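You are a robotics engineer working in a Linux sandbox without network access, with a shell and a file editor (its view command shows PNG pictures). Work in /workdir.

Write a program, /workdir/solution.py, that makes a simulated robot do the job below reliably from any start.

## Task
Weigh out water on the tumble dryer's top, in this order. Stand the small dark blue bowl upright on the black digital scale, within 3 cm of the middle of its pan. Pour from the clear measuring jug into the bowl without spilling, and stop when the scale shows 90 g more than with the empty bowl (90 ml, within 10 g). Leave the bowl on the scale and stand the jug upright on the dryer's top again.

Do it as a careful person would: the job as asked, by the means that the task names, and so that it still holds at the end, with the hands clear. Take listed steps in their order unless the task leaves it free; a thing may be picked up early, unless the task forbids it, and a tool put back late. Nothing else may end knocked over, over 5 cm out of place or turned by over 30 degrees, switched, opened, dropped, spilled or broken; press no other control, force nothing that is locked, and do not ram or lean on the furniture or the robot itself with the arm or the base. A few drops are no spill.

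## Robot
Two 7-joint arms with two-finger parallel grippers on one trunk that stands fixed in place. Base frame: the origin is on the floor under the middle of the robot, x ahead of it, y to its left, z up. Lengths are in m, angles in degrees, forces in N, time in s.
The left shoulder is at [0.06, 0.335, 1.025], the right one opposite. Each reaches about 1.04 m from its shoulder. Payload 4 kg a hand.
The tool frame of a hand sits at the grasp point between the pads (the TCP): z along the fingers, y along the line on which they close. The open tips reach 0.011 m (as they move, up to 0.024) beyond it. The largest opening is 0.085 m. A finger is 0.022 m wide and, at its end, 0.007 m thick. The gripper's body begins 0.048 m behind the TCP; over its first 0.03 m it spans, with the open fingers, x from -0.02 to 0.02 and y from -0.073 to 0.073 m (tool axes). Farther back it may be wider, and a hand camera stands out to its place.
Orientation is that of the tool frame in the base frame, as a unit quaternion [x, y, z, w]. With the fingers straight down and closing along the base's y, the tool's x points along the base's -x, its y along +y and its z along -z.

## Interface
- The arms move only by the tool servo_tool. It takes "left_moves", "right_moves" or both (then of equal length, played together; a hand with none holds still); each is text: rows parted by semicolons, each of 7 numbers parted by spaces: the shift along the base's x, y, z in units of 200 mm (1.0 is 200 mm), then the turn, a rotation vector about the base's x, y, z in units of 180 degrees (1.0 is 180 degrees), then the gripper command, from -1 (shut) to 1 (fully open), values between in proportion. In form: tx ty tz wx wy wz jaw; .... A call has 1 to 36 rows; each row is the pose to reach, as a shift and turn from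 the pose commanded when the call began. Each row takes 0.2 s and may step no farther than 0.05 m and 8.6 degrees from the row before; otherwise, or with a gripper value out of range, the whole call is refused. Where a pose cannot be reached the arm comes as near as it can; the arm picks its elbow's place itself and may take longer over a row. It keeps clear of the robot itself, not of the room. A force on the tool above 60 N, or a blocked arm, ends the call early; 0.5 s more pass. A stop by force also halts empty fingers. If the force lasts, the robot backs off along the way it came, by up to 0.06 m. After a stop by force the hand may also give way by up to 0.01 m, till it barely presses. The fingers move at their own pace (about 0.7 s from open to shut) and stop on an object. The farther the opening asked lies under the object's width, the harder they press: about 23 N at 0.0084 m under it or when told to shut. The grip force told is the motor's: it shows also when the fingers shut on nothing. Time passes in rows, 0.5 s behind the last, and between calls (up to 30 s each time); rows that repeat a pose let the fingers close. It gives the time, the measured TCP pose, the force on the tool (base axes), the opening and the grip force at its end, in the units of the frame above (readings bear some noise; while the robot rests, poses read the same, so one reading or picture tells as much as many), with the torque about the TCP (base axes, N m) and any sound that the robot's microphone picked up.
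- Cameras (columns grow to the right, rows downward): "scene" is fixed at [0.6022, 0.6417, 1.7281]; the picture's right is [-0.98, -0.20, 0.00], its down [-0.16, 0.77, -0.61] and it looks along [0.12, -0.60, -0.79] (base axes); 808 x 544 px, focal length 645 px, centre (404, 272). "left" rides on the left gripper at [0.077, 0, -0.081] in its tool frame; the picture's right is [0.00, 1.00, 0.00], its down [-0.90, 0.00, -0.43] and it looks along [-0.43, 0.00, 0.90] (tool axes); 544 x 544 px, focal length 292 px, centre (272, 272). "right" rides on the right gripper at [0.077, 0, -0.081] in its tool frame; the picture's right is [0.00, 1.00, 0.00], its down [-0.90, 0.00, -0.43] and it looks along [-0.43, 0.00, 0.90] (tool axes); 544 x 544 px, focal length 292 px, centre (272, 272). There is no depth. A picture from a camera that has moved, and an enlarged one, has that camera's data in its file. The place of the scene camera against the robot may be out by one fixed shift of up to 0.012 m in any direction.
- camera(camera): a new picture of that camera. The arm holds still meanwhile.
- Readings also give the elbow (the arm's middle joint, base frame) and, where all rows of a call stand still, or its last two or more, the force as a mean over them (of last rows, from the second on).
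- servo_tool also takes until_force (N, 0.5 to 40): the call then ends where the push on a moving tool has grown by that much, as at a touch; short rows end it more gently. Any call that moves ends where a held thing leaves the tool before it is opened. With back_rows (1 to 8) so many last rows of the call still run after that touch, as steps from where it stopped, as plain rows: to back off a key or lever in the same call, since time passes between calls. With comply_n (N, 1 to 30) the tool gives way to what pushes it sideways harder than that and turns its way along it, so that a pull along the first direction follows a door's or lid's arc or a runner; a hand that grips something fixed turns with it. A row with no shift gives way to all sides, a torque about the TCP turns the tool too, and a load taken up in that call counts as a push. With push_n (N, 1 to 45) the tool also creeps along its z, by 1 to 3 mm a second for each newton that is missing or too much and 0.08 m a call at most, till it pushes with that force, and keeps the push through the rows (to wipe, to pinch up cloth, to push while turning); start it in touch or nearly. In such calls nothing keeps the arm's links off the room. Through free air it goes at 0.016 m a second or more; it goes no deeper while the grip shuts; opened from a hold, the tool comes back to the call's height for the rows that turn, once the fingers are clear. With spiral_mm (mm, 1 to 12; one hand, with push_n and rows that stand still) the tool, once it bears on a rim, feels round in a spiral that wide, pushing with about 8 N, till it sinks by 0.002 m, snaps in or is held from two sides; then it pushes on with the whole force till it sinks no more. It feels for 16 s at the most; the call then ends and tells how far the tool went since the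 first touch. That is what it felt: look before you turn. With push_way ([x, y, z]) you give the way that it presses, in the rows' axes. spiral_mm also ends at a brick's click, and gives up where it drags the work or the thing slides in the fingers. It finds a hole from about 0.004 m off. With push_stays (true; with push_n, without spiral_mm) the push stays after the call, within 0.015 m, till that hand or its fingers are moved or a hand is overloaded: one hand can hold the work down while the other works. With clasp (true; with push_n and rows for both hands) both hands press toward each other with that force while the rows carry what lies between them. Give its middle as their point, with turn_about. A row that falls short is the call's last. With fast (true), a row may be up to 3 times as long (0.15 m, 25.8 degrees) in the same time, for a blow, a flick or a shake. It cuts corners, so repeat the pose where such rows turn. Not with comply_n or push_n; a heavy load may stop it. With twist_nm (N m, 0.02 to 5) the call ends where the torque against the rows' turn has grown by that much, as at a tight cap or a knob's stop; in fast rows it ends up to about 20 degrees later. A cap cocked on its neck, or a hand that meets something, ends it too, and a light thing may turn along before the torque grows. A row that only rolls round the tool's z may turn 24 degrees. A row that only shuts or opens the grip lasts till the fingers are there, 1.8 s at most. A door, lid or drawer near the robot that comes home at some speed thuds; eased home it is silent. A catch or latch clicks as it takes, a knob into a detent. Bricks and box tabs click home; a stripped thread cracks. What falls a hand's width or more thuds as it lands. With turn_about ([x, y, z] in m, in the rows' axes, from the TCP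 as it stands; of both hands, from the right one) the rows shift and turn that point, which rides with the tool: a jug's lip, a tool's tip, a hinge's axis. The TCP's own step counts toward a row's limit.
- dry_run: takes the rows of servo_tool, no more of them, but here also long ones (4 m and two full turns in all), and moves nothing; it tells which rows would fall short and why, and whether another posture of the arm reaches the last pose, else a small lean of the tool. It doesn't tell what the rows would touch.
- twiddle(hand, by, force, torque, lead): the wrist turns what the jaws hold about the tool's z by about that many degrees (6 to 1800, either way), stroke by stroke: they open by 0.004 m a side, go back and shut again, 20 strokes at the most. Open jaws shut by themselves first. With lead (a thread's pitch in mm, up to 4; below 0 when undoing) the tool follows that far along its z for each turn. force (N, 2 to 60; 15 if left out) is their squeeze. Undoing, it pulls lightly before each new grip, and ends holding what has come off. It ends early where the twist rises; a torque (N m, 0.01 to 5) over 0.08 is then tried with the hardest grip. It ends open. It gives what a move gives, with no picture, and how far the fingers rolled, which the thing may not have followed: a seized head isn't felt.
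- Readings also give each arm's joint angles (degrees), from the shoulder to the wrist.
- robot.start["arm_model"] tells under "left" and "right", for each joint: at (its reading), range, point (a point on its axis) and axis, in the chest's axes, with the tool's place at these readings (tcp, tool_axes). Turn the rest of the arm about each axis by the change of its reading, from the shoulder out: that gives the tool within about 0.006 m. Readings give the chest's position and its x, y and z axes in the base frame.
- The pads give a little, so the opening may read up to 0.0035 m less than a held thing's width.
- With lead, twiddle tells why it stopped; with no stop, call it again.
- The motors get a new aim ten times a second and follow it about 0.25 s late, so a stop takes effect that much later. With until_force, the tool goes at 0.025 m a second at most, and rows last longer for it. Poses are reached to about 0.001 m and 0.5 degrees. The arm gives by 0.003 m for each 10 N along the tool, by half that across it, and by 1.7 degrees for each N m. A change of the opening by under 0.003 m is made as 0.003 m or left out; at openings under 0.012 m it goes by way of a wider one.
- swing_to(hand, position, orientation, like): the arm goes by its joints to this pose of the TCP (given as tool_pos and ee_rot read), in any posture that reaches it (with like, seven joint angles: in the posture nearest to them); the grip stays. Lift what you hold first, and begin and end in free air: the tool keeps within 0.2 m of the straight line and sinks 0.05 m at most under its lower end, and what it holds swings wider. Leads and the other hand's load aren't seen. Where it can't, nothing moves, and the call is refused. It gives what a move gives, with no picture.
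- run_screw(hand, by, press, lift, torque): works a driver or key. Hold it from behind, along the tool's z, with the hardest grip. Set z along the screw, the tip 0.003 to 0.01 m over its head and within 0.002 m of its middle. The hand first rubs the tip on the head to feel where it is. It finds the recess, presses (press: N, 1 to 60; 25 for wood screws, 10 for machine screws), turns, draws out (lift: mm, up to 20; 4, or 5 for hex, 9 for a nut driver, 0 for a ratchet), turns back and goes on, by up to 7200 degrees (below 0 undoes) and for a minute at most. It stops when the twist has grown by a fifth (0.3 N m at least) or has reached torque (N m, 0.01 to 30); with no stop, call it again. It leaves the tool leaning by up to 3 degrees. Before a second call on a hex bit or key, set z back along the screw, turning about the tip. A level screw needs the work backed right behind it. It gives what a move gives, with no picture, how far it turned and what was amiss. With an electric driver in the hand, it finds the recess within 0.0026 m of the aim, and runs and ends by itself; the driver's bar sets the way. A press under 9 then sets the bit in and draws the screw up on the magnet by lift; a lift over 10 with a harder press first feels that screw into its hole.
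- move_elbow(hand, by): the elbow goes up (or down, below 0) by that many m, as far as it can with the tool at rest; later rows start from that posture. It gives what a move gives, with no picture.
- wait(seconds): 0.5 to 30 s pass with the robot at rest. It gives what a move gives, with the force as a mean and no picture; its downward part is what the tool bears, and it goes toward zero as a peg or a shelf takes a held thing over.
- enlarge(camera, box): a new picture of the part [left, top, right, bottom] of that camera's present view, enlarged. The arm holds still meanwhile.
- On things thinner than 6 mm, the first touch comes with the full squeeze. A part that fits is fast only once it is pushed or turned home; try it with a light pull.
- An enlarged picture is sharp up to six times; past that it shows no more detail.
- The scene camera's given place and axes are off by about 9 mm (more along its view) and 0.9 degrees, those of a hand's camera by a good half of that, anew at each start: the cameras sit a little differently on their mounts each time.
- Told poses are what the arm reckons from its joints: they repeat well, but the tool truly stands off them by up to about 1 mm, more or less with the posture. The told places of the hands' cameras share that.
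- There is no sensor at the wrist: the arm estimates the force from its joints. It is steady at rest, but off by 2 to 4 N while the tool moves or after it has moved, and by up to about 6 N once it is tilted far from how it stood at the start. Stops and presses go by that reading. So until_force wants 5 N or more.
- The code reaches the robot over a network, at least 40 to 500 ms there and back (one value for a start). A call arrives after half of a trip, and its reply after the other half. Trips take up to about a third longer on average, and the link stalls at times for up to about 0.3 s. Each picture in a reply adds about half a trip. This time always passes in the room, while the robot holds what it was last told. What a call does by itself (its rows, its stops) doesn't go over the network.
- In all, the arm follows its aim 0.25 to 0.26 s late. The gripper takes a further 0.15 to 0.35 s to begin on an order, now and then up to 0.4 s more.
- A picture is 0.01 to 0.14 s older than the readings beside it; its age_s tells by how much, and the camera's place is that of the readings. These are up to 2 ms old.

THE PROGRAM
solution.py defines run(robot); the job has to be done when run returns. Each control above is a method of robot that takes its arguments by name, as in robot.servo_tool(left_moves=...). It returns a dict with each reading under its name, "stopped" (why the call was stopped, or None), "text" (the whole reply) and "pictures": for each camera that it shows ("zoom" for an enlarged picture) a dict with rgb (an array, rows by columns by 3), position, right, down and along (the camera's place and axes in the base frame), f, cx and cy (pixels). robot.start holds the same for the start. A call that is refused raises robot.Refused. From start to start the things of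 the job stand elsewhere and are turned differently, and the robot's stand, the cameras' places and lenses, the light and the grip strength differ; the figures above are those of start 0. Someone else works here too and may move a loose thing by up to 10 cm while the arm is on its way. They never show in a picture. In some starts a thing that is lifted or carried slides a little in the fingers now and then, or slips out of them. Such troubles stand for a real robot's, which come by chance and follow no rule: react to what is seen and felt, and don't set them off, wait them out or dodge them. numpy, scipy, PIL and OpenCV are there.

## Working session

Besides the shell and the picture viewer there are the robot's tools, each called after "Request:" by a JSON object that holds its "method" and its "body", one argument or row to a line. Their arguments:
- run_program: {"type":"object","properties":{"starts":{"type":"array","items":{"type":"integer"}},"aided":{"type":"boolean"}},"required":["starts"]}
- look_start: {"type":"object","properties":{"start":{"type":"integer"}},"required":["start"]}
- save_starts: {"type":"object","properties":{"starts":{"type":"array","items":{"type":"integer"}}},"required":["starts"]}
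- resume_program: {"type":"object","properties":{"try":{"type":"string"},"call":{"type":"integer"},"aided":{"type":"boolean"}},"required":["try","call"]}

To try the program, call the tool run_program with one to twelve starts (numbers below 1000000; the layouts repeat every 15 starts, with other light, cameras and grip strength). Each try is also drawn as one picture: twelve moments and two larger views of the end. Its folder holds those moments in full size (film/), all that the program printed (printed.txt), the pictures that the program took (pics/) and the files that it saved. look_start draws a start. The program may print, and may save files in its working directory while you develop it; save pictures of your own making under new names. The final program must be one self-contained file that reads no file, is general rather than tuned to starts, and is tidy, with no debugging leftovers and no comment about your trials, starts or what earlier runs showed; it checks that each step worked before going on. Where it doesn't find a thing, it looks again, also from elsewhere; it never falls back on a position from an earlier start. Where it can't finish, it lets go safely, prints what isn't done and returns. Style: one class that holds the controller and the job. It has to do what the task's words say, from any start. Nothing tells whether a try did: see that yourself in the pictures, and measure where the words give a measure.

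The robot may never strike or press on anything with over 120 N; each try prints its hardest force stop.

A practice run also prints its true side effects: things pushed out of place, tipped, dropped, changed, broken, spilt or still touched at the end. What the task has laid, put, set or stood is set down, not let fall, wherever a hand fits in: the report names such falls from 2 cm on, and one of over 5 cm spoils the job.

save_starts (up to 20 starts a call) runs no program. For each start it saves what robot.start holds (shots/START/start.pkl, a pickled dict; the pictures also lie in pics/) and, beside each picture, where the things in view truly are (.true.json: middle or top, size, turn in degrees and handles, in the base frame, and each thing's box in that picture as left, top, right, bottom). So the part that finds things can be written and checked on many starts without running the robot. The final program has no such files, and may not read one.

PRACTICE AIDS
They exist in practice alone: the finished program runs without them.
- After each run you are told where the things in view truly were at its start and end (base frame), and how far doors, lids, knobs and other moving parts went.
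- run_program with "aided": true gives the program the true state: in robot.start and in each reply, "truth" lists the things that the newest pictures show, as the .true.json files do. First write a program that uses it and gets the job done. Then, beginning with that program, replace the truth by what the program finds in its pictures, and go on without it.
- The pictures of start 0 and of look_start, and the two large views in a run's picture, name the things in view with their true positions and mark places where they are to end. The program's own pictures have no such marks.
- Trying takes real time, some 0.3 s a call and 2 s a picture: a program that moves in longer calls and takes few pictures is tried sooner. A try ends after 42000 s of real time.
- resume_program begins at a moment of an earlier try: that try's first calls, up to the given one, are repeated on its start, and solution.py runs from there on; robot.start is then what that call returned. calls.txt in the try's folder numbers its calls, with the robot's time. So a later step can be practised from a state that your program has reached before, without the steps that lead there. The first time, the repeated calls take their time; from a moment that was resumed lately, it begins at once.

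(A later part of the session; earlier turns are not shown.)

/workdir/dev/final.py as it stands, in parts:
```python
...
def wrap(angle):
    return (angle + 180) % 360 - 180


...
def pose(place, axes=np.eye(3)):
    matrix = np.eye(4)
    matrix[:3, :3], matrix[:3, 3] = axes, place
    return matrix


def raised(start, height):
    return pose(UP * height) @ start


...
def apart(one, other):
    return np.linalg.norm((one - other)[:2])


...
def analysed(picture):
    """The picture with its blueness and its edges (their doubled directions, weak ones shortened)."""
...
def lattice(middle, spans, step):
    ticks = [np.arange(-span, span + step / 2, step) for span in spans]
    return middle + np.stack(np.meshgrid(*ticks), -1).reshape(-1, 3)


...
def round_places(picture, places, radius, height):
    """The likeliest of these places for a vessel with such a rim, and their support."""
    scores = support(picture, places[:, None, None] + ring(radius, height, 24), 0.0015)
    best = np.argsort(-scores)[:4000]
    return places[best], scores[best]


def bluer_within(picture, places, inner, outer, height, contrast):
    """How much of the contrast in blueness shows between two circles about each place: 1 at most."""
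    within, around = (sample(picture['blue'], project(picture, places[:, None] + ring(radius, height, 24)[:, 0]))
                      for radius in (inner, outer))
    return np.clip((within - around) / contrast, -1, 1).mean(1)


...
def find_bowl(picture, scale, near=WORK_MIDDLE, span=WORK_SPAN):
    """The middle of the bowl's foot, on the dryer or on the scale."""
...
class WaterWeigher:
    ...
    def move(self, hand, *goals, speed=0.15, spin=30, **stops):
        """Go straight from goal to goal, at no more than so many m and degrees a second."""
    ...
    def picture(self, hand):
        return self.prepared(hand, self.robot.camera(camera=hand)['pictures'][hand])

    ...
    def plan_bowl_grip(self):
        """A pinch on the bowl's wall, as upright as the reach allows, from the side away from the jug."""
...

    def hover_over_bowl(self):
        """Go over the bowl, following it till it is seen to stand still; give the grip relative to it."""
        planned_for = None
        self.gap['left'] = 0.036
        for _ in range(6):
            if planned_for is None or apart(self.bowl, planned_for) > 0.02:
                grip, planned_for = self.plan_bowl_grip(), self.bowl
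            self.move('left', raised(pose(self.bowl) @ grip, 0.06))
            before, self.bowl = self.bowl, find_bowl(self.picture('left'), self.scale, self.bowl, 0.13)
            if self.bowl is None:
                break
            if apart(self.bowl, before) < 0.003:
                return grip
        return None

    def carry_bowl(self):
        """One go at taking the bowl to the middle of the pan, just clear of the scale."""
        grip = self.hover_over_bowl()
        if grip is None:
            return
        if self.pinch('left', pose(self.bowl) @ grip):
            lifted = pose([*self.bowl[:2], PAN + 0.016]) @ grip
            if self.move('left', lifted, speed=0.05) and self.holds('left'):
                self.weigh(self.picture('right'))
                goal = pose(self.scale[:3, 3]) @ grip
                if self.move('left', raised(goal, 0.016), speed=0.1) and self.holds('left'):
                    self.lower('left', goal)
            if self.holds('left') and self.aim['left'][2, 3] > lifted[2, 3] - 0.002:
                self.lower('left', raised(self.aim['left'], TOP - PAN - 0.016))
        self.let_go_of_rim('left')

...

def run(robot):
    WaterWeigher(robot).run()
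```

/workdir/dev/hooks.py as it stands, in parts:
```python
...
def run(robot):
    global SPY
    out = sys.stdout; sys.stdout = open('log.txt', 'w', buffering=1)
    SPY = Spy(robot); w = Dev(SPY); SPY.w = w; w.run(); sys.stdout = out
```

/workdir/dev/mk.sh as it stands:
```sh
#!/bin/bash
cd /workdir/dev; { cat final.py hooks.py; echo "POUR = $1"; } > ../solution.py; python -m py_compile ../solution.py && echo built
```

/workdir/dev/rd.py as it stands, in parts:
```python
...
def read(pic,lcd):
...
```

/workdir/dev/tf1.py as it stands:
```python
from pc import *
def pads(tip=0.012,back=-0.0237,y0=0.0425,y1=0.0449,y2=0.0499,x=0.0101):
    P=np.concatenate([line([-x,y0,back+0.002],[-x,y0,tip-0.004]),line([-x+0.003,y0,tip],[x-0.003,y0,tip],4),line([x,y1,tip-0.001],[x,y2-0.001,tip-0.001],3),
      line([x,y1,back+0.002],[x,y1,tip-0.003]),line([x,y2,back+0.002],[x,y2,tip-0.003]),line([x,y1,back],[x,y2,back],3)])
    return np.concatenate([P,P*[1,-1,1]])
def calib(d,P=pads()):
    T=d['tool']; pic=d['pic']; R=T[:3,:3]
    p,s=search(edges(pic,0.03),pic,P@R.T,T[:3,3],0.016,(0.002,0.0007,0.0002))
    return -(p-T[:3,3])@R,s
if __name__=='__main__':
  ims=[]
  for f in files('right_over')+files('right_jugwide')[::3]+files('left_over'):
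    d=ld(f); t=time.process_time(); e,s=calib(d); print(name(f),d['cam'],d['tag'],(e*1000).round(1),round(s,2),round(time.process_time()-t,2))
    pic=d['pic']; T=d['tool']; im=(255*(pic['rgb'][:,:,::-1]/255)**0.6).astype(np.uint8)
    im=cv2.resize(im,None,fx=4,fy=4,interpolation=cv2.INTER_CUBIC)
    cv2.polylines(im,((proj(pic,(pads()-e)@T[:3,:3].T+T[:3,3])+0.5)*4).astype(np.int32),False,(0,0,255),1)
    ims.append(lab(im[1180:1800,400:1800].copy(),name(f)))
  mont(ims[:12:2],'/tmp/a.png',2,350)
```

View /workdir/dev/v102.png

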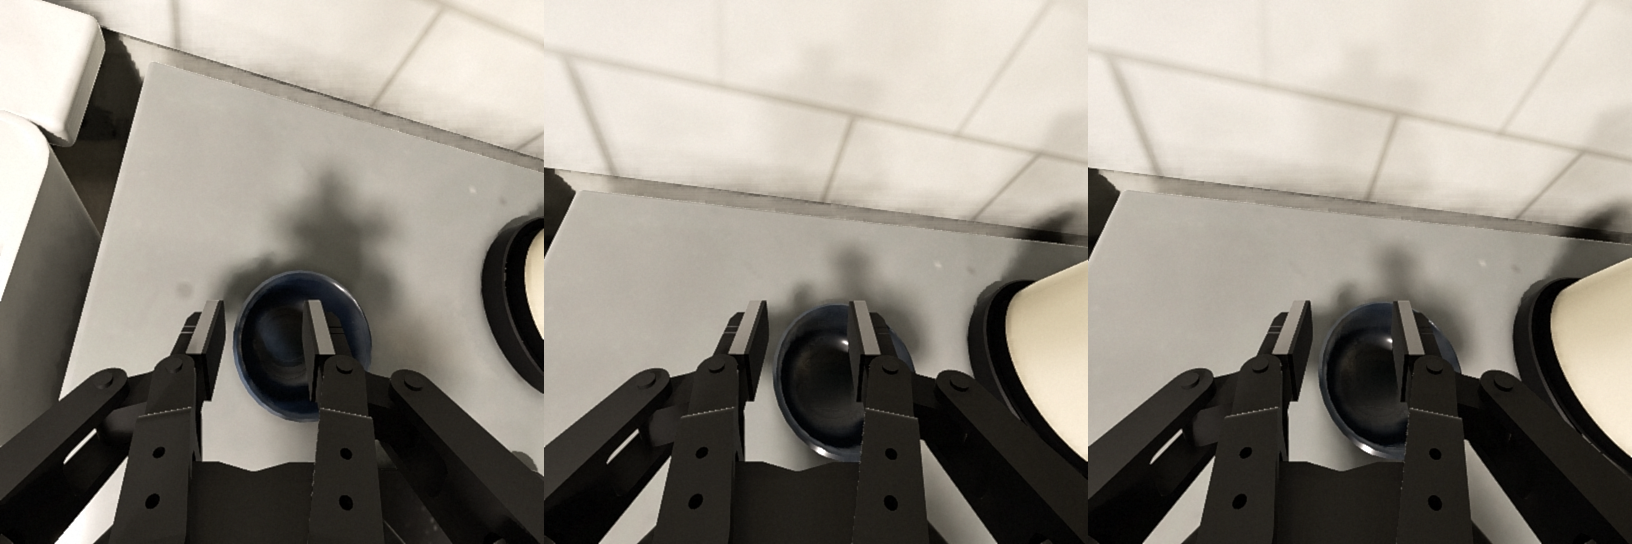

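```bash
cd /workdir/dev; cat cal.py | head -40; cat > th.py <<'E'
import sys,json,glob,pickle
import numpy as np, cv2, final as F
from PIL import Image
from scipy.spatial.transform import Rotation
def load(p):
    j=json.load(open(p+'.json')); j['rgb']=np.array(Image.open(p+'.png').convert('RGB')); j['position']=np.array(j['position']); return j
def parts(p,near,span=0.13):
    places=F.lattice(near,(span,span,0),0.004)
    places,s=F.round_places(p,places,F.BOWL_RADIUS,F.BOWL_HEIGHT)
    b=F.bluer_within(p,places,0.036,0.062,F.BOWL_HEIGHT,0.25); t=(s+b)/2; i=t.argmax()
    far=np.linalg.norm((places-places[i])[:,:2],axis=1)>0.02
    return places[i].round(3), round(float(s[i]),2), round(float(b[i]),2), round(float(t[i]),2), 'next', round(float(t[far].max()),2), 'edge next', round(float(s[far].max()),2)
d='/workdir/runs/020_start102/pics/'
for n in ('015','032','043','054','065','077'):
    print(n,parts(F.analysed(load(d+n+'_left')),np.array([1.0,0.093,0.85])))
for f in sorted(glob.glob('../runs/01[5-9]*/d*_left_hover_over_bowl.pkl')):
    d=pickle.load(open(f,'rb')); pic=dict(d['pic']); pic['rgb']=cv2.imdecode(pic['rgb'],1); pic['position']=np.array(pic['position'])+d['tool'][:3,:3]@d['offset']
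    c=np.array(d['truth']['lather bowl']['centre']); c[2]=0.85
    print(f[8:24],c,'lean %.0f'%np.degrees(np.arccos(-d['tool'][2,2])),parts(F.analysed(pic),c))
E
python th.py
```

```text
from tf1 import *
import functools
@functools.lru_cache(None)
def cal(run,cam): 
    fs=sorted(glob.glob(run+'/d*_%s_over.pkl'%cam)); return calib(ld(fs[0]))[0]
def ldc(f,on=True,bias=np.zeros(3)):
    d=ld(f)
    if on and d['cam']!='scene': d['pic']['position']=np.array(d['pic']['position'])+d['tool'][:3,:3]@(cal(os.path.dirname(f).replace('014_','013_'),d['cam'])-bias)
    return d
def rot(P,yaw):
    c,s=np.cos(np.radians(yaw)),np.sin(np.radians(yaw)); return P@np.array([[c,s,0],[-s,c,0],[0,0,1]])
A=np.r_[np.arange(0,150,7.5),np.arange(150,211,5),np.arange(217.5,361,7.5)]
def rim(dr=0,z=0.145): return segs(heading(A)*(dr+np.interp(abs(A-180),[0,5,10,15,20,25,35],[0.0698,0.0688,0.066,0.063,0.061,0.0595,0.058]))[:,None]+UP*z)
015 (array([0.942, 0.163, 0.85 ]), 0.69, 0.81, 0.75, 'next', 0.29, 'edge next', 0.34)
032 (array([1.006, 0.099, 0.85 ]), 0.45, 0.38, 0.42, 'next', 0.22, 'edge next', 0.27)
043 (array([1.006, 0.099, 0.85 ]), 0.49, 0.4, 0.45, 'next', 0.25, 'edge next', 0.26)
054 (array([1.006, 0.099, 0.85 ]), 0.48, 0.42, 0.45, 'next', 0.23, 'edge next', 0.3)
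065 (array([1.006, 0.099, 0.85 ]), 0.49, 0.4, 0.44, 'next', 0.24, 'edge next', 0.28)
077 (array([1.01 , 0.099, 0.85 ]), 0.5, 0.35, 0.42, 'next', 0.23, 'edge next', 0.23)
015_start30/d006 [0.884 0.25  0.85 ] lean 33 (array([0.886, 0.256, 0.85 ]), 0.6, 0.83, 0.71, 'next', 0.34, 'edge next', 0.23)
015_start31/d006 [0.695 0.184 0.85 ] lean 24 (array([0.697, 0.186, 0.85 ]), 0.65, 0.79, 0.72, 'next', 0.32, 'edge next', 0.36)
015_start32/d006 [0.729 0.24  0.85 ] lean 24 (array([0.723, 0.238, 0.85 ]), 0.69, 0.91, 0.8, 'next', 0.37, 'edge next', 0.27)
015_start32/d007 [0.762 0.25  0.85 ] lean 24 (array([0.764, 0.252, 0.85 ]), 0.63, 0.92, 0.78, 'next', 0.34, 'edge next', 0.27)
015_start32/d008 [0.762 0.25  0.85 ] lean 24 (array([0.764, 0.252, 0.85 ]), 0.69, 0.75, 0.72, 'next', 0.27, 'edge next', 0.32)
015_start33/d006 [0.894 0.117 0.85 ] lean 24 (array([0.896, 0.119, 0.85 ]), 0.67, 0.66, 0.66, 'next', 0.3, 'edge next', 0.27)
015_start33/d007 [0.894 0.117 0.85 ] lean 33 (array([0.896, 0.119, 0.85 ]), 0.7, 0.74, 0.72, 'next', 0.26, 'edge next', 0.25)
015_start35/d006 [0.595 0.187 0.85 ] lean 24 (array([0.597, 0.189, 0.85 ]), 0.71, 0.86, 0.78, 'next', 0.34, 'edge next', 0.32)
015_start37/d006 [0.813 0.2   0.85 ] lean 24 (array([0.815, 0.202, 0.85 ]), 0.72, 0.74, 0.73, 'next', 0.35, 'edge next', 0.23)
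015_start39/d006 [0.798 0.288 0.85 ] lean 24 (array([0.8 , 0.29, 0.85]), 0.63, 0.76, 0.7, 'next', 0.36, 'edge next', 0.25)
015_start42/d006 [0.938 0.156 0.85 ] lean 42 (array([0.94 , 0.158, 0.85 ]), 0.64, 0.79, 0.72, 'next', 0.25, 'edge next', 0.29)
017_start31/d006 [0.695 0.184 0.85 ] lean 24 (array([0.697, 0.186, 0.85 ]), 0.62, 0.79, 0.71, 'next', 0.32, 'edge next', 0.36)
017_start31/d007 [0.695 0.184 0.85 ] lean 24 (array([0.697, 0.186, 0.85 ]), 0.65, 0.8, 0.73, 'next', 0.31, 'edge next', 0.29)
017_start34/d006 [0.833 0.22  0.85 ] lean 24 (array([0.835, 0.222, 0.85 ]), 0.75, 0.71, 0.73, 'next', 0.33, 'edge next', 0.26)
017_start37/d006 [0.813 0.2   0.85 ] lean 24 (array([0.815, 0.202, 0.85 ]), 0.7, 0.75, 0.73, 'next', 0.35, 'edge next', 0.23)
017_start38/d006 [0.947 0.186 0.85 ] lean 33 (array([0.949, 0.188, 0.85 ]), 0.69, 0.82, 0.76, 'next', 0.35, 'edge next', 0.21)
017_start38/d007 [0.981 0.179 0.85 ] lean 42 (array([0.983, 0.177, 0.85 ]), 0.58, 0.69, 0.63, 'next', 0.27, 'edge next', 0.23)
017_start38/d008 [0.981 0.179 0.85 ] lean 51 (array([0.983, 0.181, 0.85 ]), 0.44, 0.68, 0.56, 'next', 0.2, 'edge next', 0.24)
017_start38/d009 [0.981 0.179 0.85 ] lean 51 (array([0.983, 0.177, 0.85 ]), 0.45, 0.59, 0.52, 'next', 0.23, 'edge next', 0.26)
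017_start40/d006 [0.981 0.244 0.85 ] lean 51 (array([0.983, 0.246, 0.85 ]), 0.57, 0.69, 0.63, 'next', 0.29, 'edge next', 0.26)
017_start40/d007 [0.981 0.244 0.85 ] lean 51 (array([0.983, 0.242, 0.85 ]), 0.61, 0.47, 0.54, 'next', 0.39, 'edge next', 0.35)
017_start44/d006 [0.985 0.159 0.85 ] lean 51 (array([0.987, 0.161, 0.85 ]), 0.57, 0.63, 0.6, 'next', 0.3, 'edge next', 0.3)
017_start44/d007 [0.985 0.159 0.85 ] lean 51 (array([0.987, 0.161, 0.85 ]), 0.6, 0.48, 0.54, 'next', 0.27, 'edge next', 0.38)
019_start44/d006 [0.985 0.159 0.85 ] lean 51 (array([0.987, 0.161, 0.85 ]), 0.61, 0.64, 0.62, 'next', 0.29, 'edge next', 0.3)
019_start44/d007 [0.985 0.159 0.85 ] lean 51 (array([0.987, 0.161, 0.85 ]), 0.58, 0.53, 0.56, 'next', 0.26, 'edge next', 0.37)
019_start45/d006 [0.884 0.25  0.85 ] lean 33 (array([0.886, 0.252, 0.85 ]), 0.71, 0.78, 0.75, 'next', 0.26, 'edge next', 0.31)
019_start47/d006 [0.674 0.222 0.85 ] lean 24 (array([0.676, 0.224, 0.85 ]), 0.67, 0.79, 0.73, 'next', 0.33, 'edge next', 0.31)
019_start48/d006 [0.859 0.158 0.85 ] lean 24 (array([0.861, 0.16 , 0.85 ]), 0.7, 0.85, 0.77, 'next', 0.29, 'edge next', 0.31)
019_start50/d006 [0.608 0.13  0.85 ] lean 24 (array([0.61 , 0.136, 0.85 ]), 0.54, 0.61, 0.58, 'next', 0.28, 'edge next', 0.3)
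019_start50/d007 [0.612 0.111 0.85 ] lean 24 (array([0.614, 0.113, 0.85 ]), 0.67, 0.66, 0.66, 'next', 0.28, 'edge next', 0.32)
019_start50/d008 [0.612 0.111 0.85 ] lean 24 (array([0.614, 0.113, 0.85 ]), 0.71, 0.86, 0.78, 'next', 0.28, 'edge next', 0.31)
019_start51/d006 [0.845 0.205 0.85 ] lean 24 (array([0.847, 0.207, 0.85 ]), 0.73, 0.76, 0.74, 'next', 0.31, 'edge next', 0.29)
019_start51/d007 [0.845 0.205 0.85 ] lean 24 (array([0.847, 0.207, 0.85 ]), 0.72, 0.74, 0.73, 'next', 0.29, 'edge next', 0.29)
```

```bash
cd /workdir; cp dev/final.py dev/final_v2.py; python - <<'E'
s=open('dev/final.py').read()
def rep(a,b):
    global s
    assert s.count(a)==1,(s.count(a),a)
    s=s.replace(a,b)
a=s.index("    def hover_over_bowl(self):"); b=s.index("    def carry_bowl(self):")
s=s[:a]+'''    def approach_bowl(self):
        """Follow the bowl till it is seen to stand still before the fingers; give the grip relative to it."""
        planned_for, back = None, 0.10
        self.gap['left'] = 0.036
        for _ in range(7):
            if planned_for is None or apart(self.bowl, planned_for) > 0.02:
                grip, planned_for = self.plan_bowl_grip(), self.bowl
            self.move('left', raised(pose(self.bowl) @ grip, 0.01) @ pose([0, 0, -back]))
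            seen = find_bowl(self.picture('left'), self.scale, self.bowl, 0.13)
            if seen is None:
                if back > 0.18:
                    break
                back += 0.05
                continue
            before, self.bowl = self.bowl, seen
            if apart(seen, before) < 0.003:
                self.move('left', raised(pose(seen) @ grip, 0.045))
                return grip
        return None

'''+s[b:]
rep("grip = self.hover_over_bowl()","grip = self.approach_bowl()")
open('dev/final.py','w').write(s)
h=open('dev/hooks.py').read()
h=h.replace("def run(robot):","""def profile(f, event, arg):
    if event != 'return': return
    n = f.f_code.co_name
    if n not in ('find_pads', 'find_bowl', 'find_jug', 'measure_jug', 'jug_is_there', 'find_display'): return
    L = f.f_locals; up = f.f_back
    while up.f_code.co_name in ('inner', n): up = up.f_back
    tag = 'SCORE %s %s pic%d' % (n, up.f_code.co_name, SPY.n)
    if n in ('find_bowl', 'find_jug'):
        sc, pl = L['scores'], L['places']; far = np.linalg.norm((pl - pl[sc.argmax()])[:, :2], axis=1) > 0.03
        print(tag, '%.2f next %.2f' % (sc.max(), sc[far].max() if far.any() else 0))
    elif n == 'measure_jug': print(tag, '%.2f ratio %.2f' % (L['score'], L['scores'].max() / L['scores'][abs(wrap(L['angles'] - L['angle'])) > 20].max()))
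    elif n == 'find_display': print(tag, '%.1f' % -L['least'])
    elif 'score' in L: print(tag, '%.2f' % L['score'], ('off %.1f' % (1000 * apart(L['seen'], L['self'].jug[:3, 3]))) if n == 'jug_is_there' else '')
def run(robot):
    sys.setprofile(profile)""").replace("w.run(); sys.stdout = out","w.run(); sys.stdout = out; sys.setprofile(None)")
open('dev/hooks.py','w').write(h)
E
dev/mk.sh False; tail -22 solution.py
```

```text
built
    def pour(s):
        if POUR: return super().pour()
        s.watch(); s.picture('right'); s.tilt_to(35, 3.0); s.bowl_under_lip(); s.picture('right'); s.tare -= 90
def profile(f, event, arg):
    if event != 'return': return
    n = f.f_code.co_name
    if n not in ('find_pads', 'find_bowl', 'find_jug', 'measure_jug', 'jug_is_there', 'find_display'): return
    L = f.f_locals; up = f.f_back
    while up.f_code.co_name in ('inner', n): up = up.f_back
    tag = 'SCORE %s %s pic%d' % (n, up.f_code.co_name, SPY.n)
    if n in ('find_bowl', 'find_jug'):
        sc, pl = L['scores'], L['places']; far = np.linalg.norm((pl - pl[sc.argmax()])[:, :2], axis=1) > 0.03
        print(tag, '%.2f next %.2f' % (sc.max(), sc[far].max() if far.any() else 0))
    elif n == 'measure_jug': print(tag, '%.2f ratio %.2f' % (L['score'], L['scores'].max() / L['scores'][abs(wrap(L['angles'] - L['angle'])) > 20].max()))
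    elif n == 'find_display': print(tag, '%.1f' % -L['least'])
    elif 'score' in L: print(tag, '%.2f' % L['score'], ('off %.1f' % (1000 * apart(L['seen'], L['self'].jug[:3, 3]))) if n == 'jug_is_there' else '')
def run(robot):
    sys.setprofile(profile)
    global SPY
    out = sys.stdout; sys.stdout = open('log.txt', 'w', buffering=1)
    SPY = Spy(robot); w = Dev(SPY); SPY.w = w; w.run(); sys.stdout = out; sys.setprofile(None)
POUR = False
```

Request:
{"method": "run_program", "body": {
  "starts": [102,53,54,55,56,57,58,59,60,68,70,72],
  "aided": true
}}

```text
start 102: the program ran to its end; ended at 203 s after 121 calls; force stops 0; side effects: none; picture: runs/021_start102/film.png
truly, at the start (base frame, m): lather bowl middle [0.938, 0.156, 0.871], turned 145.0 degrees; powder scale pan top [0.768, 0.02, 0.868], turned -90.0 degrees; water jug middle [0.762, -0.222, 0.922], turned 82.0 degrees; tumble dryer top top [0.882, 0.0, 0.85], turned -90.0 degrees
truly, at the end (base frame, m): lather bowl middle [0.77, 0.016, 0.889], turned 147.0 degrees; powder scale pan top [0.768, 0.02, 0.868], turned -90.0 degrees; water jug middle [0.754, -0.203, 0.922], turned -74.0 degrees; tumble dryer top top [0.882, 0.0, 0.85], turned -90.0 degrees; powder scale tare button middle [0.664, -0.035, 0.869], slid to -0.0 (shut 0.0, open 0.002); powder scale middle [0.75, 0.02, 0.859], turned -90.0 degrees; tumble dryer power button middle [0.591, -0.15, 0.76], slid to -0.0 (shut 0.0, open 0.002); tumble dryer start button middle [0.591, -0.255, 0.76], slid to -0.0 (shut 0.0, open 0.002); tumble dryer water tank middle [0.665, 0.188, 0.768], slid to 0.0 (shut 0.0, open 0.2); tumble dryer program dial middle [0.583, 0.005, 0.776], turned to 0.0 degrees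 (shut 0.0, open 315.0)
truly, parts that move: powder scale tare button slides from 0 (shut) to 2 (open) mm: -0 at the start, -0 to -0 on the way, -0 at the end; tumble dryer water tank slides from 0 (shut) to 200 (open) mm: 0 at the start, 0 to 0 on the way, 0 at the end; tumble dryer program dial turns from 0 (shut) to 315 (open) degrees: 0 at the start, 0 to 0 on the way, 0 at the end; tumble dryer power button slides from 0 (shut) to 2 (open) mm: -0 at the start, -0 to -0 on the way, -0 at the end; tumble dryer start button slides from 0 (shut) to 2 (open) mm: -0 at the start, -0 to -0 on the way, -0 at the end; kettle lid turns from 0 (shut) to 82 (open) degrees: -0 at the start, -0 to -0 on the way, -0 at the end; kettle switch turns from 0 (shut) to 14 (open) degrees: 0 at the start, 0 to 0 on the way, 0 at the end; cold tap turns from 0 (shut) to 85 (open) degrees: 0 at the start, 0 to 0 on the way, 0 at the end

start 53: the program ran to its end; ended at 123 s after 71 calls; force stops 0; side effects: none; picture: runs/021_start53/film.png
truly, at the start (base frame, m): lather bowl middle [0.888, 0.2, 0.871], turned -174.0 degrees; powder scale pan top [0.718, 0.07, 0.868], turned -90.0 degrees; water jug middle [0.758, -0.137, 0.922], turned -77.0 degrees; tumble dryer top top [0.832, 0.05, 0.85], turned -90.0 degrees; powder scale tare button middle [0.614, 0.015, 0.869], slid to -0.0 (shut 0.0, open 0.002); tumble dryer power button middle [0.541, -0.1, 0.76], slid to -0.0 (shut 0.0, open 0.002); tumble dryer start button middle [0.541, -0.205, 0.76], slid to -0.0 (shut 0.0, open 0.002); tumble dryer program dial middle [0.533, 0.055, 0.776], turned to 0.0 degrees (shut 0.0, open 315.0); powder scale middle [0.7, 0.07, 0.859], turned -90.0 degrees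; vinegar bowl middle [0.69, -0.41, 0.876], turned -90.0 degrees
truly, at the end (base frame, m): lather bowl middle [0.714, 0.065, 0.889], turned -172.0 degrees; powder scale pan top [0.718, 0.07, 0.868], turned -90.0 degrees; water jug middle [0.76, -0.135, 0.922], turned -74.0 degrees; tumble dryer top top [0.832, 0.05, 0.85], turned -90.0 degrees; powder scale tare button middle [0.614, 0.015, 0.869], slid to -0.0 (shut 0.0, open 0.002); powder scale middle [0.7, 0.07, 0.859], turned -90.0 degrees; vinegar bowl middle [0.69, -0.41, 0.876], turned -90.0 degrees; tumble dryer water tank middle [0.615, 0.238, 0.768], slid to 0.0 (shut 0.0, open 0.2); tumble dryer program dial middle [0.533, 0.055, 0.776], turned to 0.0 degrees (shut 0.0, open 315.0); kettle switch middle [0.853, -0.128, 0.888], turned to 0.0 degrees (shut 0.0, open 14.0); kettle lid middle [0.951, -0.076, 1.065], turned to -0.0 degrees (shut 0.0, open 82.0)
truly, parts that move: powder scale tare button slides from 0 (shut) to 2 (open) mm: -0 at the start, -0 to -0 on the way, -0 at the end; tumble dryer power button slides from 0 (shut) to 2 (open) mm: -0 at the start, -0 to -0 on the way, -0 at the end; tumble dryer start button slides from 0 (shut) to 2 (open) mm: -0 at the start, -0 to -0 on the way, -0 at the end; tumble dryer program dial turns from 0 (shut) to 315 (open) degrees: 0 at the start, 0 to 0 on the way, 0 at the end; tumble dryer water tank slides from 0 (shut) to 200 (open) mm: 0 at the start, 0 to 0 on the way, 0 at the end; kettle switch turns from 0 (shut) to 14 (open) degrees: 0 at the start, 0 to 0 on the way, 0 at the end; kettle lid turns from 0 (shut) to 82 (open) degrees: -0 at the start, -0 to -0 on the way, -0 at the end; cold tap turns from 0 (shut) to 85 (open) degrees: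 0 at the start, 0 to 0 on the way, 0 at the end

start 54: the program ran to its end; ended at 199 s after 105 calls; force stops 0; side effects: none; picture: runs/021_start54/film.png
truly, at the start (base frame, m): lather bowl middle [0.798, 0.288, 0.871], turned 146.0 degrees; powder scale pan top [0.768, 0.07, 0.868], turned -90.0 degrees; water jug middle [0.774, -0.133, 0.922], turned 101.0 degrees; tumble dryer top top [0.882, 0.05, 0.85], turned -90.0 degrees; powder scale tare button middle [0.664, 0.015, 0.869], slid to -0.0 (shut 0.0, open 0.002); tumble dryer power button middle [0.591, -0.1, 0.76], slid to -0.0 (shut 0.0, open 0.002); tumble dryer start button middle [0.591, -0.205, 0.76], slid to -0.0 (shut 0.0, open 0.002); tumble dryer program dial middle [0.583, 0.055, 0.776], turned to 0.0 degrees (shut 0.0, open 315.0)
truly, at the end (base frame, m): lather bowl middle [0.77, 0.066, 0.889], turned 148.0 degrees; powder scale pan top [0.768, 0.07, 0.868], turned -90.0 degrees; water jug middle [0.745, -0.149, 0.922], turned -87.0 degrees; tumble dryer top top [0.882, 0.05, 0.85], turned -90.0 degrees; powder scale tare button middle [0.664, 0.015, 0.869], slid to -0.0 (shut 0.0, open 0.002); powder scale middle [0.75, 0.07, 0.859], turned -90.0 degrees; tumble dryer program dial middle [0.583, 0.055, 0.776], turned to 0.0 degrees (shut 0.0, open 315.0); vinegar bowl middle [0.74, -0.41, 0.876], turned -90.0 degrees; tumble dryer water tank middle [0.665, 0.238, 0.768], slid to 0.0 (shut 0.0, open 0.2)
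truly, parts that move: powder scale tare button slides from 0 (shut) to 2 (open) mm: -0 at the start, -0 to -0 on the way, -0 at the end; tumble dryer power button slides from 0 (shut) to 2 (open) mm: -0 at the start, -0 to -0 on the way, -0 at the end; tumble dryer start button slides from 0 (shut) to 2 (open) mm: -0 at the start, -0 to -0 on the way, -0 at the end; tumble dryer program dial turns from 0 (shut) to 315 (open) degrees: 0 at the start, 0 to 0 on the way, 0 at the end; tumble dryer water tank slides from 0 (shut) to 200 (open) mm: 0 at the start, 0 to 0 on the way, 0 at the end; kettle switch turns from 0 (shut) to 14 (open) degrees: 0 at the start, 0 to 0 on the way, 0 at the end; kettle lid turns from 0 (shut) to 82 (open) degrees: -0 at the start, -0 to -0 on the way, -0 at the end; washing machine soap drawer slides from 0 (shut) to 200 (open) mm: 0 at the start, 0 to 0 on the way, 0 at the end

start 55: the program ran to its end; ended at 151 s after 90 calls; force stops 0; side effects: none; picture: runs/021_start55/film.png
truly, at the start (base frame, m): lather bowl middle [0.981, 0.244, 0.871], turned 141.0 degrees; powder scale pan top [0.818, 0.02, 0.868], turned -90.0 degrees; water jug middle [0.83, -0.209, 0.922], turned -137.0 degrees; tumble dryer top top [0.932, 0.0, 0.85], turned -90.0 degrees; powder scale tare button middle [0.714, -0.035, 0.869], slid to -0.0 (shut 0.0, open 0.002); tumble dryer program dial middle [0.633, 0.005, 0.776], turned to 0.0 degrees (shut 0.0, open 315.0)
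truly, at the end (base frame, m): lather bowl middle [0.818, 0.016, 0.889], turned 140.0 degrees; powder scale pan top [0.818, 0.02, 0.868], turned -90.0 degrees; water jug middle [0.8, -0.199, 0.922], turned -86.0 degrees; tumble dryer top top [0.932, 0.0, 0.85], turned -90.0 degrees; powder scale tare button middle [0.714, -0.035, 0.869], slid to -0.0 (shut 0.0, open 0.002); tumble dryer power button middle [0.641, -0.15, 0.76], slid to -0.0 (shut 0.0, open 0.002); tumble dryer start button middle [0.641, -0.255, 0.76], slid to -0.0 (shut 0.0, open 0.002); powder scale middle [0.8, 0.02, 0.859], turned -90.0 degrees; tumble dryer water tank middle [0.715, 0.188, 0.768], slid to 0.0 (shut 0.0, open 0.2); tumble dryer program dial middle [0.633, 0.005, 0.776], turned to 0.0 degrees (shut 0.0, open 315.0)
truly, parts that move: powder scale tare button slides from 0 (shut) to 2 (open) mm: -0 at the start, -0 to -0 on the way, -0 at the end; tumble dryer program dial turns from 0 (shut) to 315 (open) degrees: 0 at the start, 0 to 0 on the way, 0 at the end; tumble dryer water tank slides from 0 (shut) to 200 (open) mm: 0 at the start, 0 to 0 on the way, 0 at the end; tumble dryer power button slides from 0 (shut) to 2 (open) mm: -0 at the start, -0 to -0 on the way, -0 at the end; tumble dryer start button slides from 0 (shut) to 2 (open) mm: -0 at the start, -0 to -0 on the way, -0 at the end; cold tap turns from 0 (shut) to 85 (open) degrees: 0 at the start, 0 to 0 on the way, 0 at the end; tap spout turns from 0 (shut) to 60 (open) degrees: 0 at the start, 0 to 0 on the way, 0 at the end; kettle lid turns from 0 (shut) to 82 (open) degrees: -0 at the start, -0 to -0 on the way, -0 at the end

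start 56: the program ran to its end; ended at 165 s after 107 calls; force stops 0; side effects: none; picture: runs/021_start56/film.png
truly, at the start (base frame, m): lather bowl middle [0.859, 0.218, 0.871], turned -175.0 degrees; powder scale pan top [0.768, 0.07, 0.868], turned -90.0 degrees; water jug middle [0.749, -0.139, 0.922], turned 73.0 degrees; tumble dryer top top [0.882, 0.05, 0.85], turned -90.0 degrees; tumble dryer start button middle [0.591, -0.205, 0.76], slid to -0.0 (shut 0.0, open 0.002); powder scale tare button middle [0.664, 0.015, 0.869], slid to -0.0 (shut 0.0, open 0.002); tumble dryer power button middle [0.591, -0.1, 0.76], slid to -0.0 (shut 0.0, open 0.002); tumble dryer program dial middle [0.583, 0.055, 0.776], turned to 0.0 degrees (shut 0.0, open 315.0)
truly, at the end (base frame, m): lather bowl middle [0.77, 0.069, 0.889], turned -172.0 degrees; powder scale pan top [0.768, 0.07, 0.868], turned -90.0 degrees; water jug middle [0.757, -0.148, 0.922], turned -73.0 degrees; tumble dryer top top [0.882, 0.05, 0.85], turned -90.0 degrees; powder scale tare button middle [0.664, 0.015, 0.869], slid to -0.0 (shut 0.0, open 0.002); powder scale middle [0.75, 0.07, 0.859], turned -90.0 degrees; tumble dryer program dial middle [0.583, 0.055, 0.776], turned to 0.0 degrees (shut 0.0, open 315.0); vinegar bowl middle [0.74, -0.41, 0.876], turned -90.0 degrees; tumble dryer water tank middle [0.665, 0.238, 0.768], slid to 0.0 (shut 0.0, open 0.2)
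truly, parts that move: tumble dryer start button slides from 0 (shut) to 2 (open) mm: -0 at the start, -0 to -0 on the way, -0 at the end; powder scale tare button slides from 0 (shut) to 2 (open) mm: -0 at the start, -0 to -0 on the way, -0 at the end; tumble dryer power button slides from 0 (shut) to 2 (open) mm: -0 at the start, -0 to -0 on the way, -0 at the end; tumble dryer program dial turns from 0 (shut) to 315 (open) degrees: 0 at the start, 0 to 0 on the way, 0 at the end; tumble dryer water tank slides from 0 (shut) to 200 (open) mm: 0 at the start, 0 to 0 on the way, 0 at the end; kettle lid turns from 0 (shut) to 82 (open) degrees: -0 at the start, -0 to -0 on the way, -0 at the end; kettle switch turns from 0 (shut) to 14 (open) degrees: 0 at the start, 0 to 0 on the way, 0 at the end; washing machine soap drawer slides from 0 (shut) to 200 (open) mm: 0 at the start, 0 to 0 on the way, 0 at the end

start 57: the program ran to its end; ended at 189 s after 121 calls; force stops 0; side effects: none; picture: runs/021_start57/film.png
truly, at the start (base frame, m): lather bowl middle [0.938, 0.156, 0.871], turned 145.0 degrees; powder scale pan top [0.768, 0.02, 0.868], turned -90.0 degrees; water jug middle [0.762, -0.222, 0.922], turned 82.0 degrees; tumble dryer top top [0.882, 0.0, 0.85], turned -90.0 degrees
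truly, at the end (base frame, m): lather bowl middle [0.771, 0.02, 0.889], turned 147.0 degrees; powder scale pan top [0.768, 0.02, 0.868], turned -90.0 degrees; water jug middle [0.752, -0.206, 0.922], turned -74.0 degrees; tumble dryer top top [0.882, 0.0, 0.85], turned -90.0 degrees; powder scale tare button middle [0.664, -0.035, 0.869], slid to -0.0 (shut 0.0, open 0.002); powder scale middle [0.75, 0.02, 0.859], turned -90.0 degrees; tumble dryer start button middle [0.591, -0.255, 0.76], slid to -0.0 (shut 0.0, open 0.002); tumble dryer water tank middle [0.665, 0.188, 0.768], slid to 0.0 (shut 0.0, open 0.2); tumble dryer program dial middle [0.583, 0.005, 0.776], turned to 0.0 degrees (shut 0.0, open 315.0)
truly, parts that move: powder scale tare button slides from 0 (shut) to 2 (open) mm: -0 at the start, -0 to -0 on the way, -0 at the end; tumble dryer water tank slides from 0 (shut) to 200 (open) mm: 0 at the start, 0 to 0 on the way, 0 at the end; tumble dryer program dial turns from 0 (shut) to 315 (open) degrees: 0 at the start, 0 to 0 on the way, 0 at the end; tumble dryer power button slides from 0 (shut) to 2 (open) mm: -0 at the start, -0 to -0 on the way, -0 at the end; tumble dryer start button slides from 0 (shut) to 2 (open) mm: -0 at the start, -0 to -0 on the way, -0 at the end; kettle lid turns from 0 (shut) to 82 (open) degrees: -0 at the start, -0 to -0 on the way, -0 at the end; kettle switch turns from 0 (shut) to 14 (open) degrees: 0 at the start, 0 to 0 on the way, 0 at the end; cold tap turns from 0 (shut) to 85 (open) degrees: 0 at the start, 0 to 0 on the way, 0 at the end

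start 58: the program ran to its end; ended at 152 s after 90 calls; force stops 0; side effects: none; picture: runs/021_start58/film.png
truly, at the start (base frame, m): lather bowl middle [0.858, 0.247, 0.871], turned -118.0 degrees; powder scale pan top [0.768, 0.02, 0.868], turned -90.0 degrees; water jug middle [0.676, -0.19, 0.922], turned 154.0 degrees; tumble dryer top top [0.882, 0.0, 0.85], turned -90.0 degrees; powder scale tare button middle [0.664, -0.035, 0.869], slid to -0.0 (shut 0.0, open 0.002); tumble dryer power button middle [0.591, -0.15, 0.76], slid to -0.0 (shut 0.0, open 0.002); tumble dryer start button middle [0.591, -0.255, 0.76], slid to -0.0 (shut 0.0, open 0.002); tumble dryer program dial middle [0.583, 0.005, 0.776], turned to 0.0 degrees (shut 0.0, open 315.0)
truly, at the end (base frame, m): lather bowl middle [0.772, 0.019, 0.889], turned -115.0 degrees; powder scale pan top [0.768, 0.02, 0.868], turned -90.0 degrees; water jug middle [0.746, -0.202, 0.922], turned -102.0 degrees; tumble dryer top top [0.882, 0.0, 0.85], turned -90.0 degrees; powder scale tare button middle [0.664, -0.035, 0.869], slid to -0.0 (shut 0.0, open 0.002); powder scale middle [0.75, 0.02, 0.859], turned -90.0 degrees; tumble dryer start button middle [0.591, -0.255, 0.76], slid to -0.0 (shut 0.0, open 0.002); tumble dryer water tank middle [0.665, 0.188, 0.768], slid to 0.0 (shut 0.0, open 0.2); tumble dryer program dial middle [0.583, 0.005, 0.776], turned to 0.0 degrees (shut 0.0, open 315.0)
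truly, parts that move: powder scale tare button slides from 0 (shut) to 2 (open) mm: -0 at the start, -0 to -0 on the way, -0 at the end; tumble dryer power button slides from 0 (shut) to 2 (open) mm: -0 at the start, -0 to -0 on the way, -0 at the end; tumble dryer start button slides from 0 (shut) to 2 (open) mm: -0 at the start, -0 to -0 on the way, -0 at the end; tumble dryer program dial turns from 0 (shut) to 315 (open) degrees: 0 at the start, 0 to 0 on the way, 0 at the end; tumble dryer water tank slides from 0 (shut) to 200 (open) mm: 0 at the start, 0 to 0 on the way, 0 at the end; cold tap turns from 0 (shut) to 85 (open) degrees: 0 at the start, 0 to 0 on the way, 0 at the end; tap spout turns from 0 (shut) to 60 (open) degrees: 0 at the start, 0 to 0 on the way, 0 at the end; kettle switch turns from 0 (shut) to 14 (open) degrees: 0 at the start, 0 to 0 on the way, 0 at the end

start 59: the program ran to its end; ended at 156 s after 89 calls; force stops 0; side effects: none; picture: runs/021_start59/film.png
truly, at the start (base frame, m): lather bowl middle [0.985, 0.159, 0.871], turned -9.0 degrees; powder scale pan top [0.768, 0.07, 0.868], turned -90.0 degrees; water jug middle [0.801, -0.182, 0.922], turned -89.0 degrees; tumble dryer top top [0.882, 0.05, 0.85], turned -90.0 degrees; powder scale tare button middle [0.664, 0.015, 0.869], slid to -0.0 (shut 0.0, open 0.002); tumble dryer start button middle [0.591, -0.205, 0.76], slid to -0.0 (shut 0.0, open 0.002); tumble dryer power button middle [0.591, -0.1, 0.76], slid to -0.0 (shut 0.0, open 0.002)
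truly, at the end (base frame, m): lather bowl middle [0.767, 0.067, 0.889], turned -12.0 degrees; powder scale pan top [0.768, 0.07, 0.868], turned -90.0 degrees; water jug middle [0.805, -0.18, 0.922], turned -87.0 degrees; tumble dryer top top [0.882, 0.05, 0.85], turned -90.0 degrees; powder scale tare button middle [0.664, 0.015, 0.869], slid to -0.0 (shut 0.0, open 0.002); powder scale middle [0.75, 0.07, 0.859], turned -90.0 degrees; tumble dryer program dial middle [0.583, 0.055, 0.776], turned to 0.0 degrees (shut 0.0, open 315.0); tumble dryer power button middle [0.591, -0.1, 0.76], slid to -0.0 (shut 0.0, open 0.002); vinegar bowl middle [0.74, -0.41, 0.876], turned -90.0 degrees; tumble dryer water tank middle [0.665, 0.238, 0.768], slid to 0.0 (shut 0.0, open 0.2)
truly, parts that move: powder scale tare button slides from 0 (shut) to 2 (open) mm: -0 at the start, -0 to -0 on the way, -0 at the end; tumble dryer start button slides from 0 (shut) to 2 (open) mm: -0 at the start, -0 to -0 on the way, -0 at the end; tumble dryer power button slides from 0 (shut) to 2 (open) mm: -0 at the start, -0 to -0 on the way, -0 at the end; tumble dryer program dial turns from 0 (shut) to 315 (open) degrees: 0 at the start, 0 to 0 on the way, 0 at the end; tumble dryer water tank slides from 0 (shut) to 200 (open) mm: 0 at the start, 0 to 0 on the way, 0 at the end; kettle lid turns from 0 (shut) to 82 (open) degrees: -0 at the start, -0 to -0 on the way, -0 at the end; kettle switch turns from 0 (shut) to 14 (open) degrees: 0 at the start, 0 to 0 on the way, 0 at the end; cold tap turns from 0 (shut) to 85 (open) degrees: 0 at the start, 0 to 0 on the way, 0 at the end

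start 60: the program ran to its end; ended at 219 s after 121 calls; force stops 0; side effects: none; picture: runs/021_start60/film.png
truly, at the start (base frame, m): lather bowl middle [0.884, 0.25, 0.871], turned -145.0 degrees; powder scale pan top [0.768, 0.07, 0.868], turned -90.0 degrees; water jug middle [0.741, -0.163, 0.922], turned 62.0 degrees; tumble dryer top top [0.882, 0.05, 0.85], turned -90.0 degrees; powder scale tare button middle [0.664, 0.015, 0.869], slid to -0.0 (shut 0.0, open 0.002)
truly, at the end (base frame, m): lather bowl middle [0.773, 0.065, 0.889], turned -134.0 degrees; powder scale pan top [0.768, 0.07, 0.868], turned -90.0 degrees; water jug middle [0.751, -0.153, 0.922], turned -76.0 degrees; tumble dryer top top [0.882, 0.05, 0.85], turned -90.0 degrees; powder scale tare button middle [0.664, 0.015, 0.869], slid to -0.0 (shut 0.0, open 0.002); powder scale middle [0.75, 0.07, 0.859], turned -90.0 degrees; tumble dryer start button middle [0.591, -0.205, 0.76], slid to -0.0 (shut 0.0, open 0.002); tumble dryer program dial middle [0.583, 0.055, 0.776], turned to 0.0 degrees (shut 0.0, open 315.0); vinegar bowl middle [0.74, -0.41, 0.876], turned -90.0 degrees; tumble dryer water tank middle [0.665, 0.238, 0.768], slid to 0.0 (shut 0.0, open 0.2)
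truly, parts that move: powder scale tare button slides from 0 (shut) to 2 (open) mm: -0 at the start, -0 to -0 on the way, -0 at the end; tumble dryer program dial turns from 0 (shut) to 315 (open) degrees: 0 at the start, 0 to 0 on the way, 0 at the end; tumble dryer water tank slides from 0 (shut) to 200 (open) mm: 0 at the start, 0 to 0 on the way, 0 at the end; tumble dryer start button slides from 0 (shut) to 2 (open) mm: -0 at the start, -0 to -0 on the way, -0 at the end; tumble dryer power button slides from 0 (shut) to 2 (open) mm: -0 at the start, -0 to -0 on the way, -0 at the end; kettle lid turns from 0 (shut) to 82 (open) degrees: -0 at the start, -0 to -0 on the way, -0 at the end; kettle switch turns from 0 (shut) to 14 (open) degrees: 0 at the start, 0 to 0 on the way, 0 at the end; cold tap turns from 0 (shut) to 85 (open) degrees: 0 at the start, 0 to 0 on the way, 0 at the end

start 68: the program ran to its end; ended at 132 s after 71 calls; force stops 0; side effects: none; picture: runs/021_start68/film.png
truly, at the start (base frame, m): lather bowl middle [0.888, 0.2, 0.871], turned -174.0 degrees; powder scale pan top [0.718, 0.07, 0.868], turned -90.0 degrees; water jug middle [0.758, -0.137, 0.922], turned -77.0 degrees; tumble dryer top top [0.832, 0.05, 0.85], turned -90.0 degrees; powder scale tare button middle [0.614, 0.015, 0.869], slid to -0.0 (shut 0.0, open 0.002); tumble dryer power button middle [0.541, -0.1, 0.76], slid to -0.0 (shut 0.0, open 0.002); tumble dryer program dial middle [0.533, 0.055, 0.776], turned to 0.0 degrees (shut 0.0, open 315.0); tumble dryer start button middle [0.541, -0.205, 0.76], slid to -0.0 (shut 0.0, open 0.002)
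truly, at the end (base frame, m): lather bowl middle [0.729, 0.071, 0.889], turned -162.0 degrees; powder scale pan top [0.718, 0.07, 0.868], turned -90.0 degrees; water jug middle [0.76, -0.135, 0.922], turned -76.0 degrees; tumble dryer top top [0.832, 0.05, 0.85], turned -90.0 degrees; powder scale tare button middle [0.614, 0.015, 0.869], slid to -0.0 (shut 0.0, open 0.002); powder scale middle [0.7, 0.07, 0.859], turned -90.0 degrees; vinegar bowl middle [0.69, -0.41, 0.876], turned -90.0 degrees; tumble dryer water tank middle [0.615, 0.238, 0.768], slid to 0.0 (shut 0.0, open 0.2); tumble dryer program dial middle [0.533, 0.055, 0.776], turned to 0.0 degrees (shut 0.0, open 315.0); kettle switch middle [0.853, -0.128, 0.888], turned to 0.0 degrees (shut 0.0, open 14.0); kettle lid middle [0.951, -0.076, 1.065], turned to -0.0 degrees (shut 0.0, open 82.0)
truly, parts that move: powder scale tare button slides from 0 (shut) to 2 (open) mm: -0 at the start, -0 to -0 on the way, -0 at the end; tumble dryer power button slides from 0 (shut) to 2 (open) mm: -0 at the start, -0 to -0 on the way, -0 at the end; tumble dryer program dial turns from 0 (shut) to 315 (open) degrees: 0 at the start, 0 to 0 on the way, 0 at the end; tumble dryer start button slides from 0 (shut) to 2 (open) mm: -0 at the start, -0 to -0 on the way, -0 at the end; tumble dryer water tank slides from 0 (shut) to 200 (open) mm: 0 at the start, 0 to 0 on the way, 0 at the end; kettle switch turns from 0 (shut) to 14 (open) degrees: 0 at the start, 0 to 0 on the way, 0 at the end; kettle lid turns from 0 (shut) to 82 (open) degrees: -0 at the start, -0 to -0 on the way, -0 at the end; cold tap turns from 0 (shut) to 85 (open) degrees: 0 at the start, 0 to 0 on the way, 0 at the end

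start 70: the program ran to its end; ended at 134 s after 88 calls; force stops 0; side effects: none; picture: runs/021_start70/film.png
truly, at the start (base frame, m): lather bowl middle [0.981, 0.244, 0.871], turned 141.0 degrees; powder scale pan top [0.818, 0.02, 0.868], turned -90.0 degrees; water jug middle [0.83, -0.209, 0.922], turned -137.0 degrees; tumble dryer top top [0.932, 0.0, 0.85], turned -90.0 degrees; powder scale tare button middle [0.714, -0.035, 0.869], slid to -0.0 (shut 0.0, open 0.002)
truly, at the end (base frame, m): lather bowl middle [0.817, 0.018, 0.889], turned 141.0 degrees; powder scale pan top [0.818, 0.02, 0.868], turned -90.0 degrees; water jug middle [0.8, -0.198, 0.922], turned -89.0 degrees; tumble dryer top top [0.932, 0.0, 0.85], turned -90.0 degrees; powder scale tare button middle [0.714, -0.035, 0.869], slid to -0.0 (shut 0.0, open 0.002); tumble dryer start button middle [0.641, -0.255, 0.76], slid to -0.0 (shut 0.0, open 0.002); powder scale middle [0.8, 0.02, 0.859], turned -90.0 degrees; tumble dryer water tank middle [0.715, 0.188, 0.768], slid to 0.0 (shut 0.0, open 0.2); tumble dryer program dial middle [0.633, 0.005, 0.776], turned to 0.0 degrees (shut 0.0, open 315.0)
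truly, parts that move: powder scale tare button slides from 0 (shut) to 2 (open) mm: -0 at the start, -0 to -0 on the way, -0 at the end; tumble dryer water tank slides from 0 (shut) to 200 (open) mm: 0 at the start, 0 to 0 on the way, 0 at the end; tumble dryer program dial turns from 0 (shut) to 315 (open) degrees: 0 at the start, 0 to 0 on the way, 0 at the end; tumble dryer power button slides from 0 (shut) to 2 (open) mm: -0 at the start, -0 to -0 on the way, -0 at the end; tumble dryer start button slides from 0 (shut) to 2 (open) mm: -0 at the start, -0 to -0 on the way, -0 at the end; cold tap turns from 0 (shut) to 85 (open) degrees: 0 at the start, 0 to 0 on the way, 0 at the end; tap spout turns from 0 (shut) to 60 (open) degrees: 0 at the start, 0 to 0 on the way, 0 at the end; kettle lid turns from 0 (shut) to 82 (open) degrees: -0 at the start, -0 to -0 on the way, -0 at the end

start 72: the program ran to its end; ended at 198 s after 121 calls; force stops 0; side effects: none; picture: runs/021_start72/film.png
truly, at the start (base frame, m): lather bowl middle [0.938, 0.156, 0.871], turned 145.0 degrees; powder scale pan top [0.768, 0.02, 0.868], turned -90.0 degrees; water jug middle [0.762, -0.222, 0.922], turned 82.0 degrees; tumble dryer top top [0.882, 0.0, 0.85], turned -90.0 degrees; powder scale tare button middle [0.664, -0.035, 0.869], slid to -0.0 (shut 0.0, open 0.002); tumble dryer power button middle [0.591, -0.15, 0.76], slid to -0.0 (shut 0.0, open 0.002); tumble dryer start button middle [0.591, -0.255, 0.76], slid to -0.0 (shut 0.0, open 0.002); tumble dryer program dial middle [0.583, 0.005, 0.776], turned to 0.0 degrees (shut 0.0, open 315.0)
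truly, at the end (base frame, m): lather bowl middle [0.765, 0.016, 0.889], turned 145.0 degrees; powder scale pan top [0.768, 0.02, 0.868], turned -90.0 degrees; water jug middle [0.748, -0.198, 0.922], turned -69.0 degrees; tumble dryer top top [0.882, 0.0, 0.85], turned -90.0 degrees; powder scale tare button middle [0.664, -0.035, 0.869], slid to -0.0 (shut 0.0, open 0.002); powder scale middle [0.75, 0.02, 0.859], turned -90.0 degrees; tumble dryer water tank middle [0.665, 0.188, 0.768], slid to 0.0 (shut 0.0, open 0.2); tumble dryer program dial middle [0.583, 0.005, 0.776], turned to 0.0 degrees (shut 0.0, open 315.0)
truly, parts that move: powder scale tare button slides from 0 (shut) to 2 (open) mm: -0 at the start, -0 to -0 on the way, -0 at the end; tumble dryer power button slides from 0 (shut) to 2 (open) mm: -0 at the start, -0 to -0 on the way, -0 at the end; tumble dryer start button slides from 0 (shut) to 2 (open) mm: -0 at the start, -0 to -0 on the way, -0 at the end; tumble dryer program dial turns from 0 (shut) to 315 (open) degrees: 0 at the start, 0 to 0 on the way, 0 at the end; tumble dryer water tank slides from 0 (shut) to 200 (open) mm: 0 at the start, 0 to 0 on the way, 0 at the end; kettle lid turns from 0 (shut) to 82 (open) degrees: -0 at the start, -0 to -0 on the way, -0 at the end; kettle switch turns from 0 (shut) to 14 (open) degrees: 0 at the start, 0 to 0 on the way, 0 at the end; cold tap turns from 0 (shut) to 85 (open) degrees: 0 at the start, 0 to 0 on the way, 0 at the end
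```

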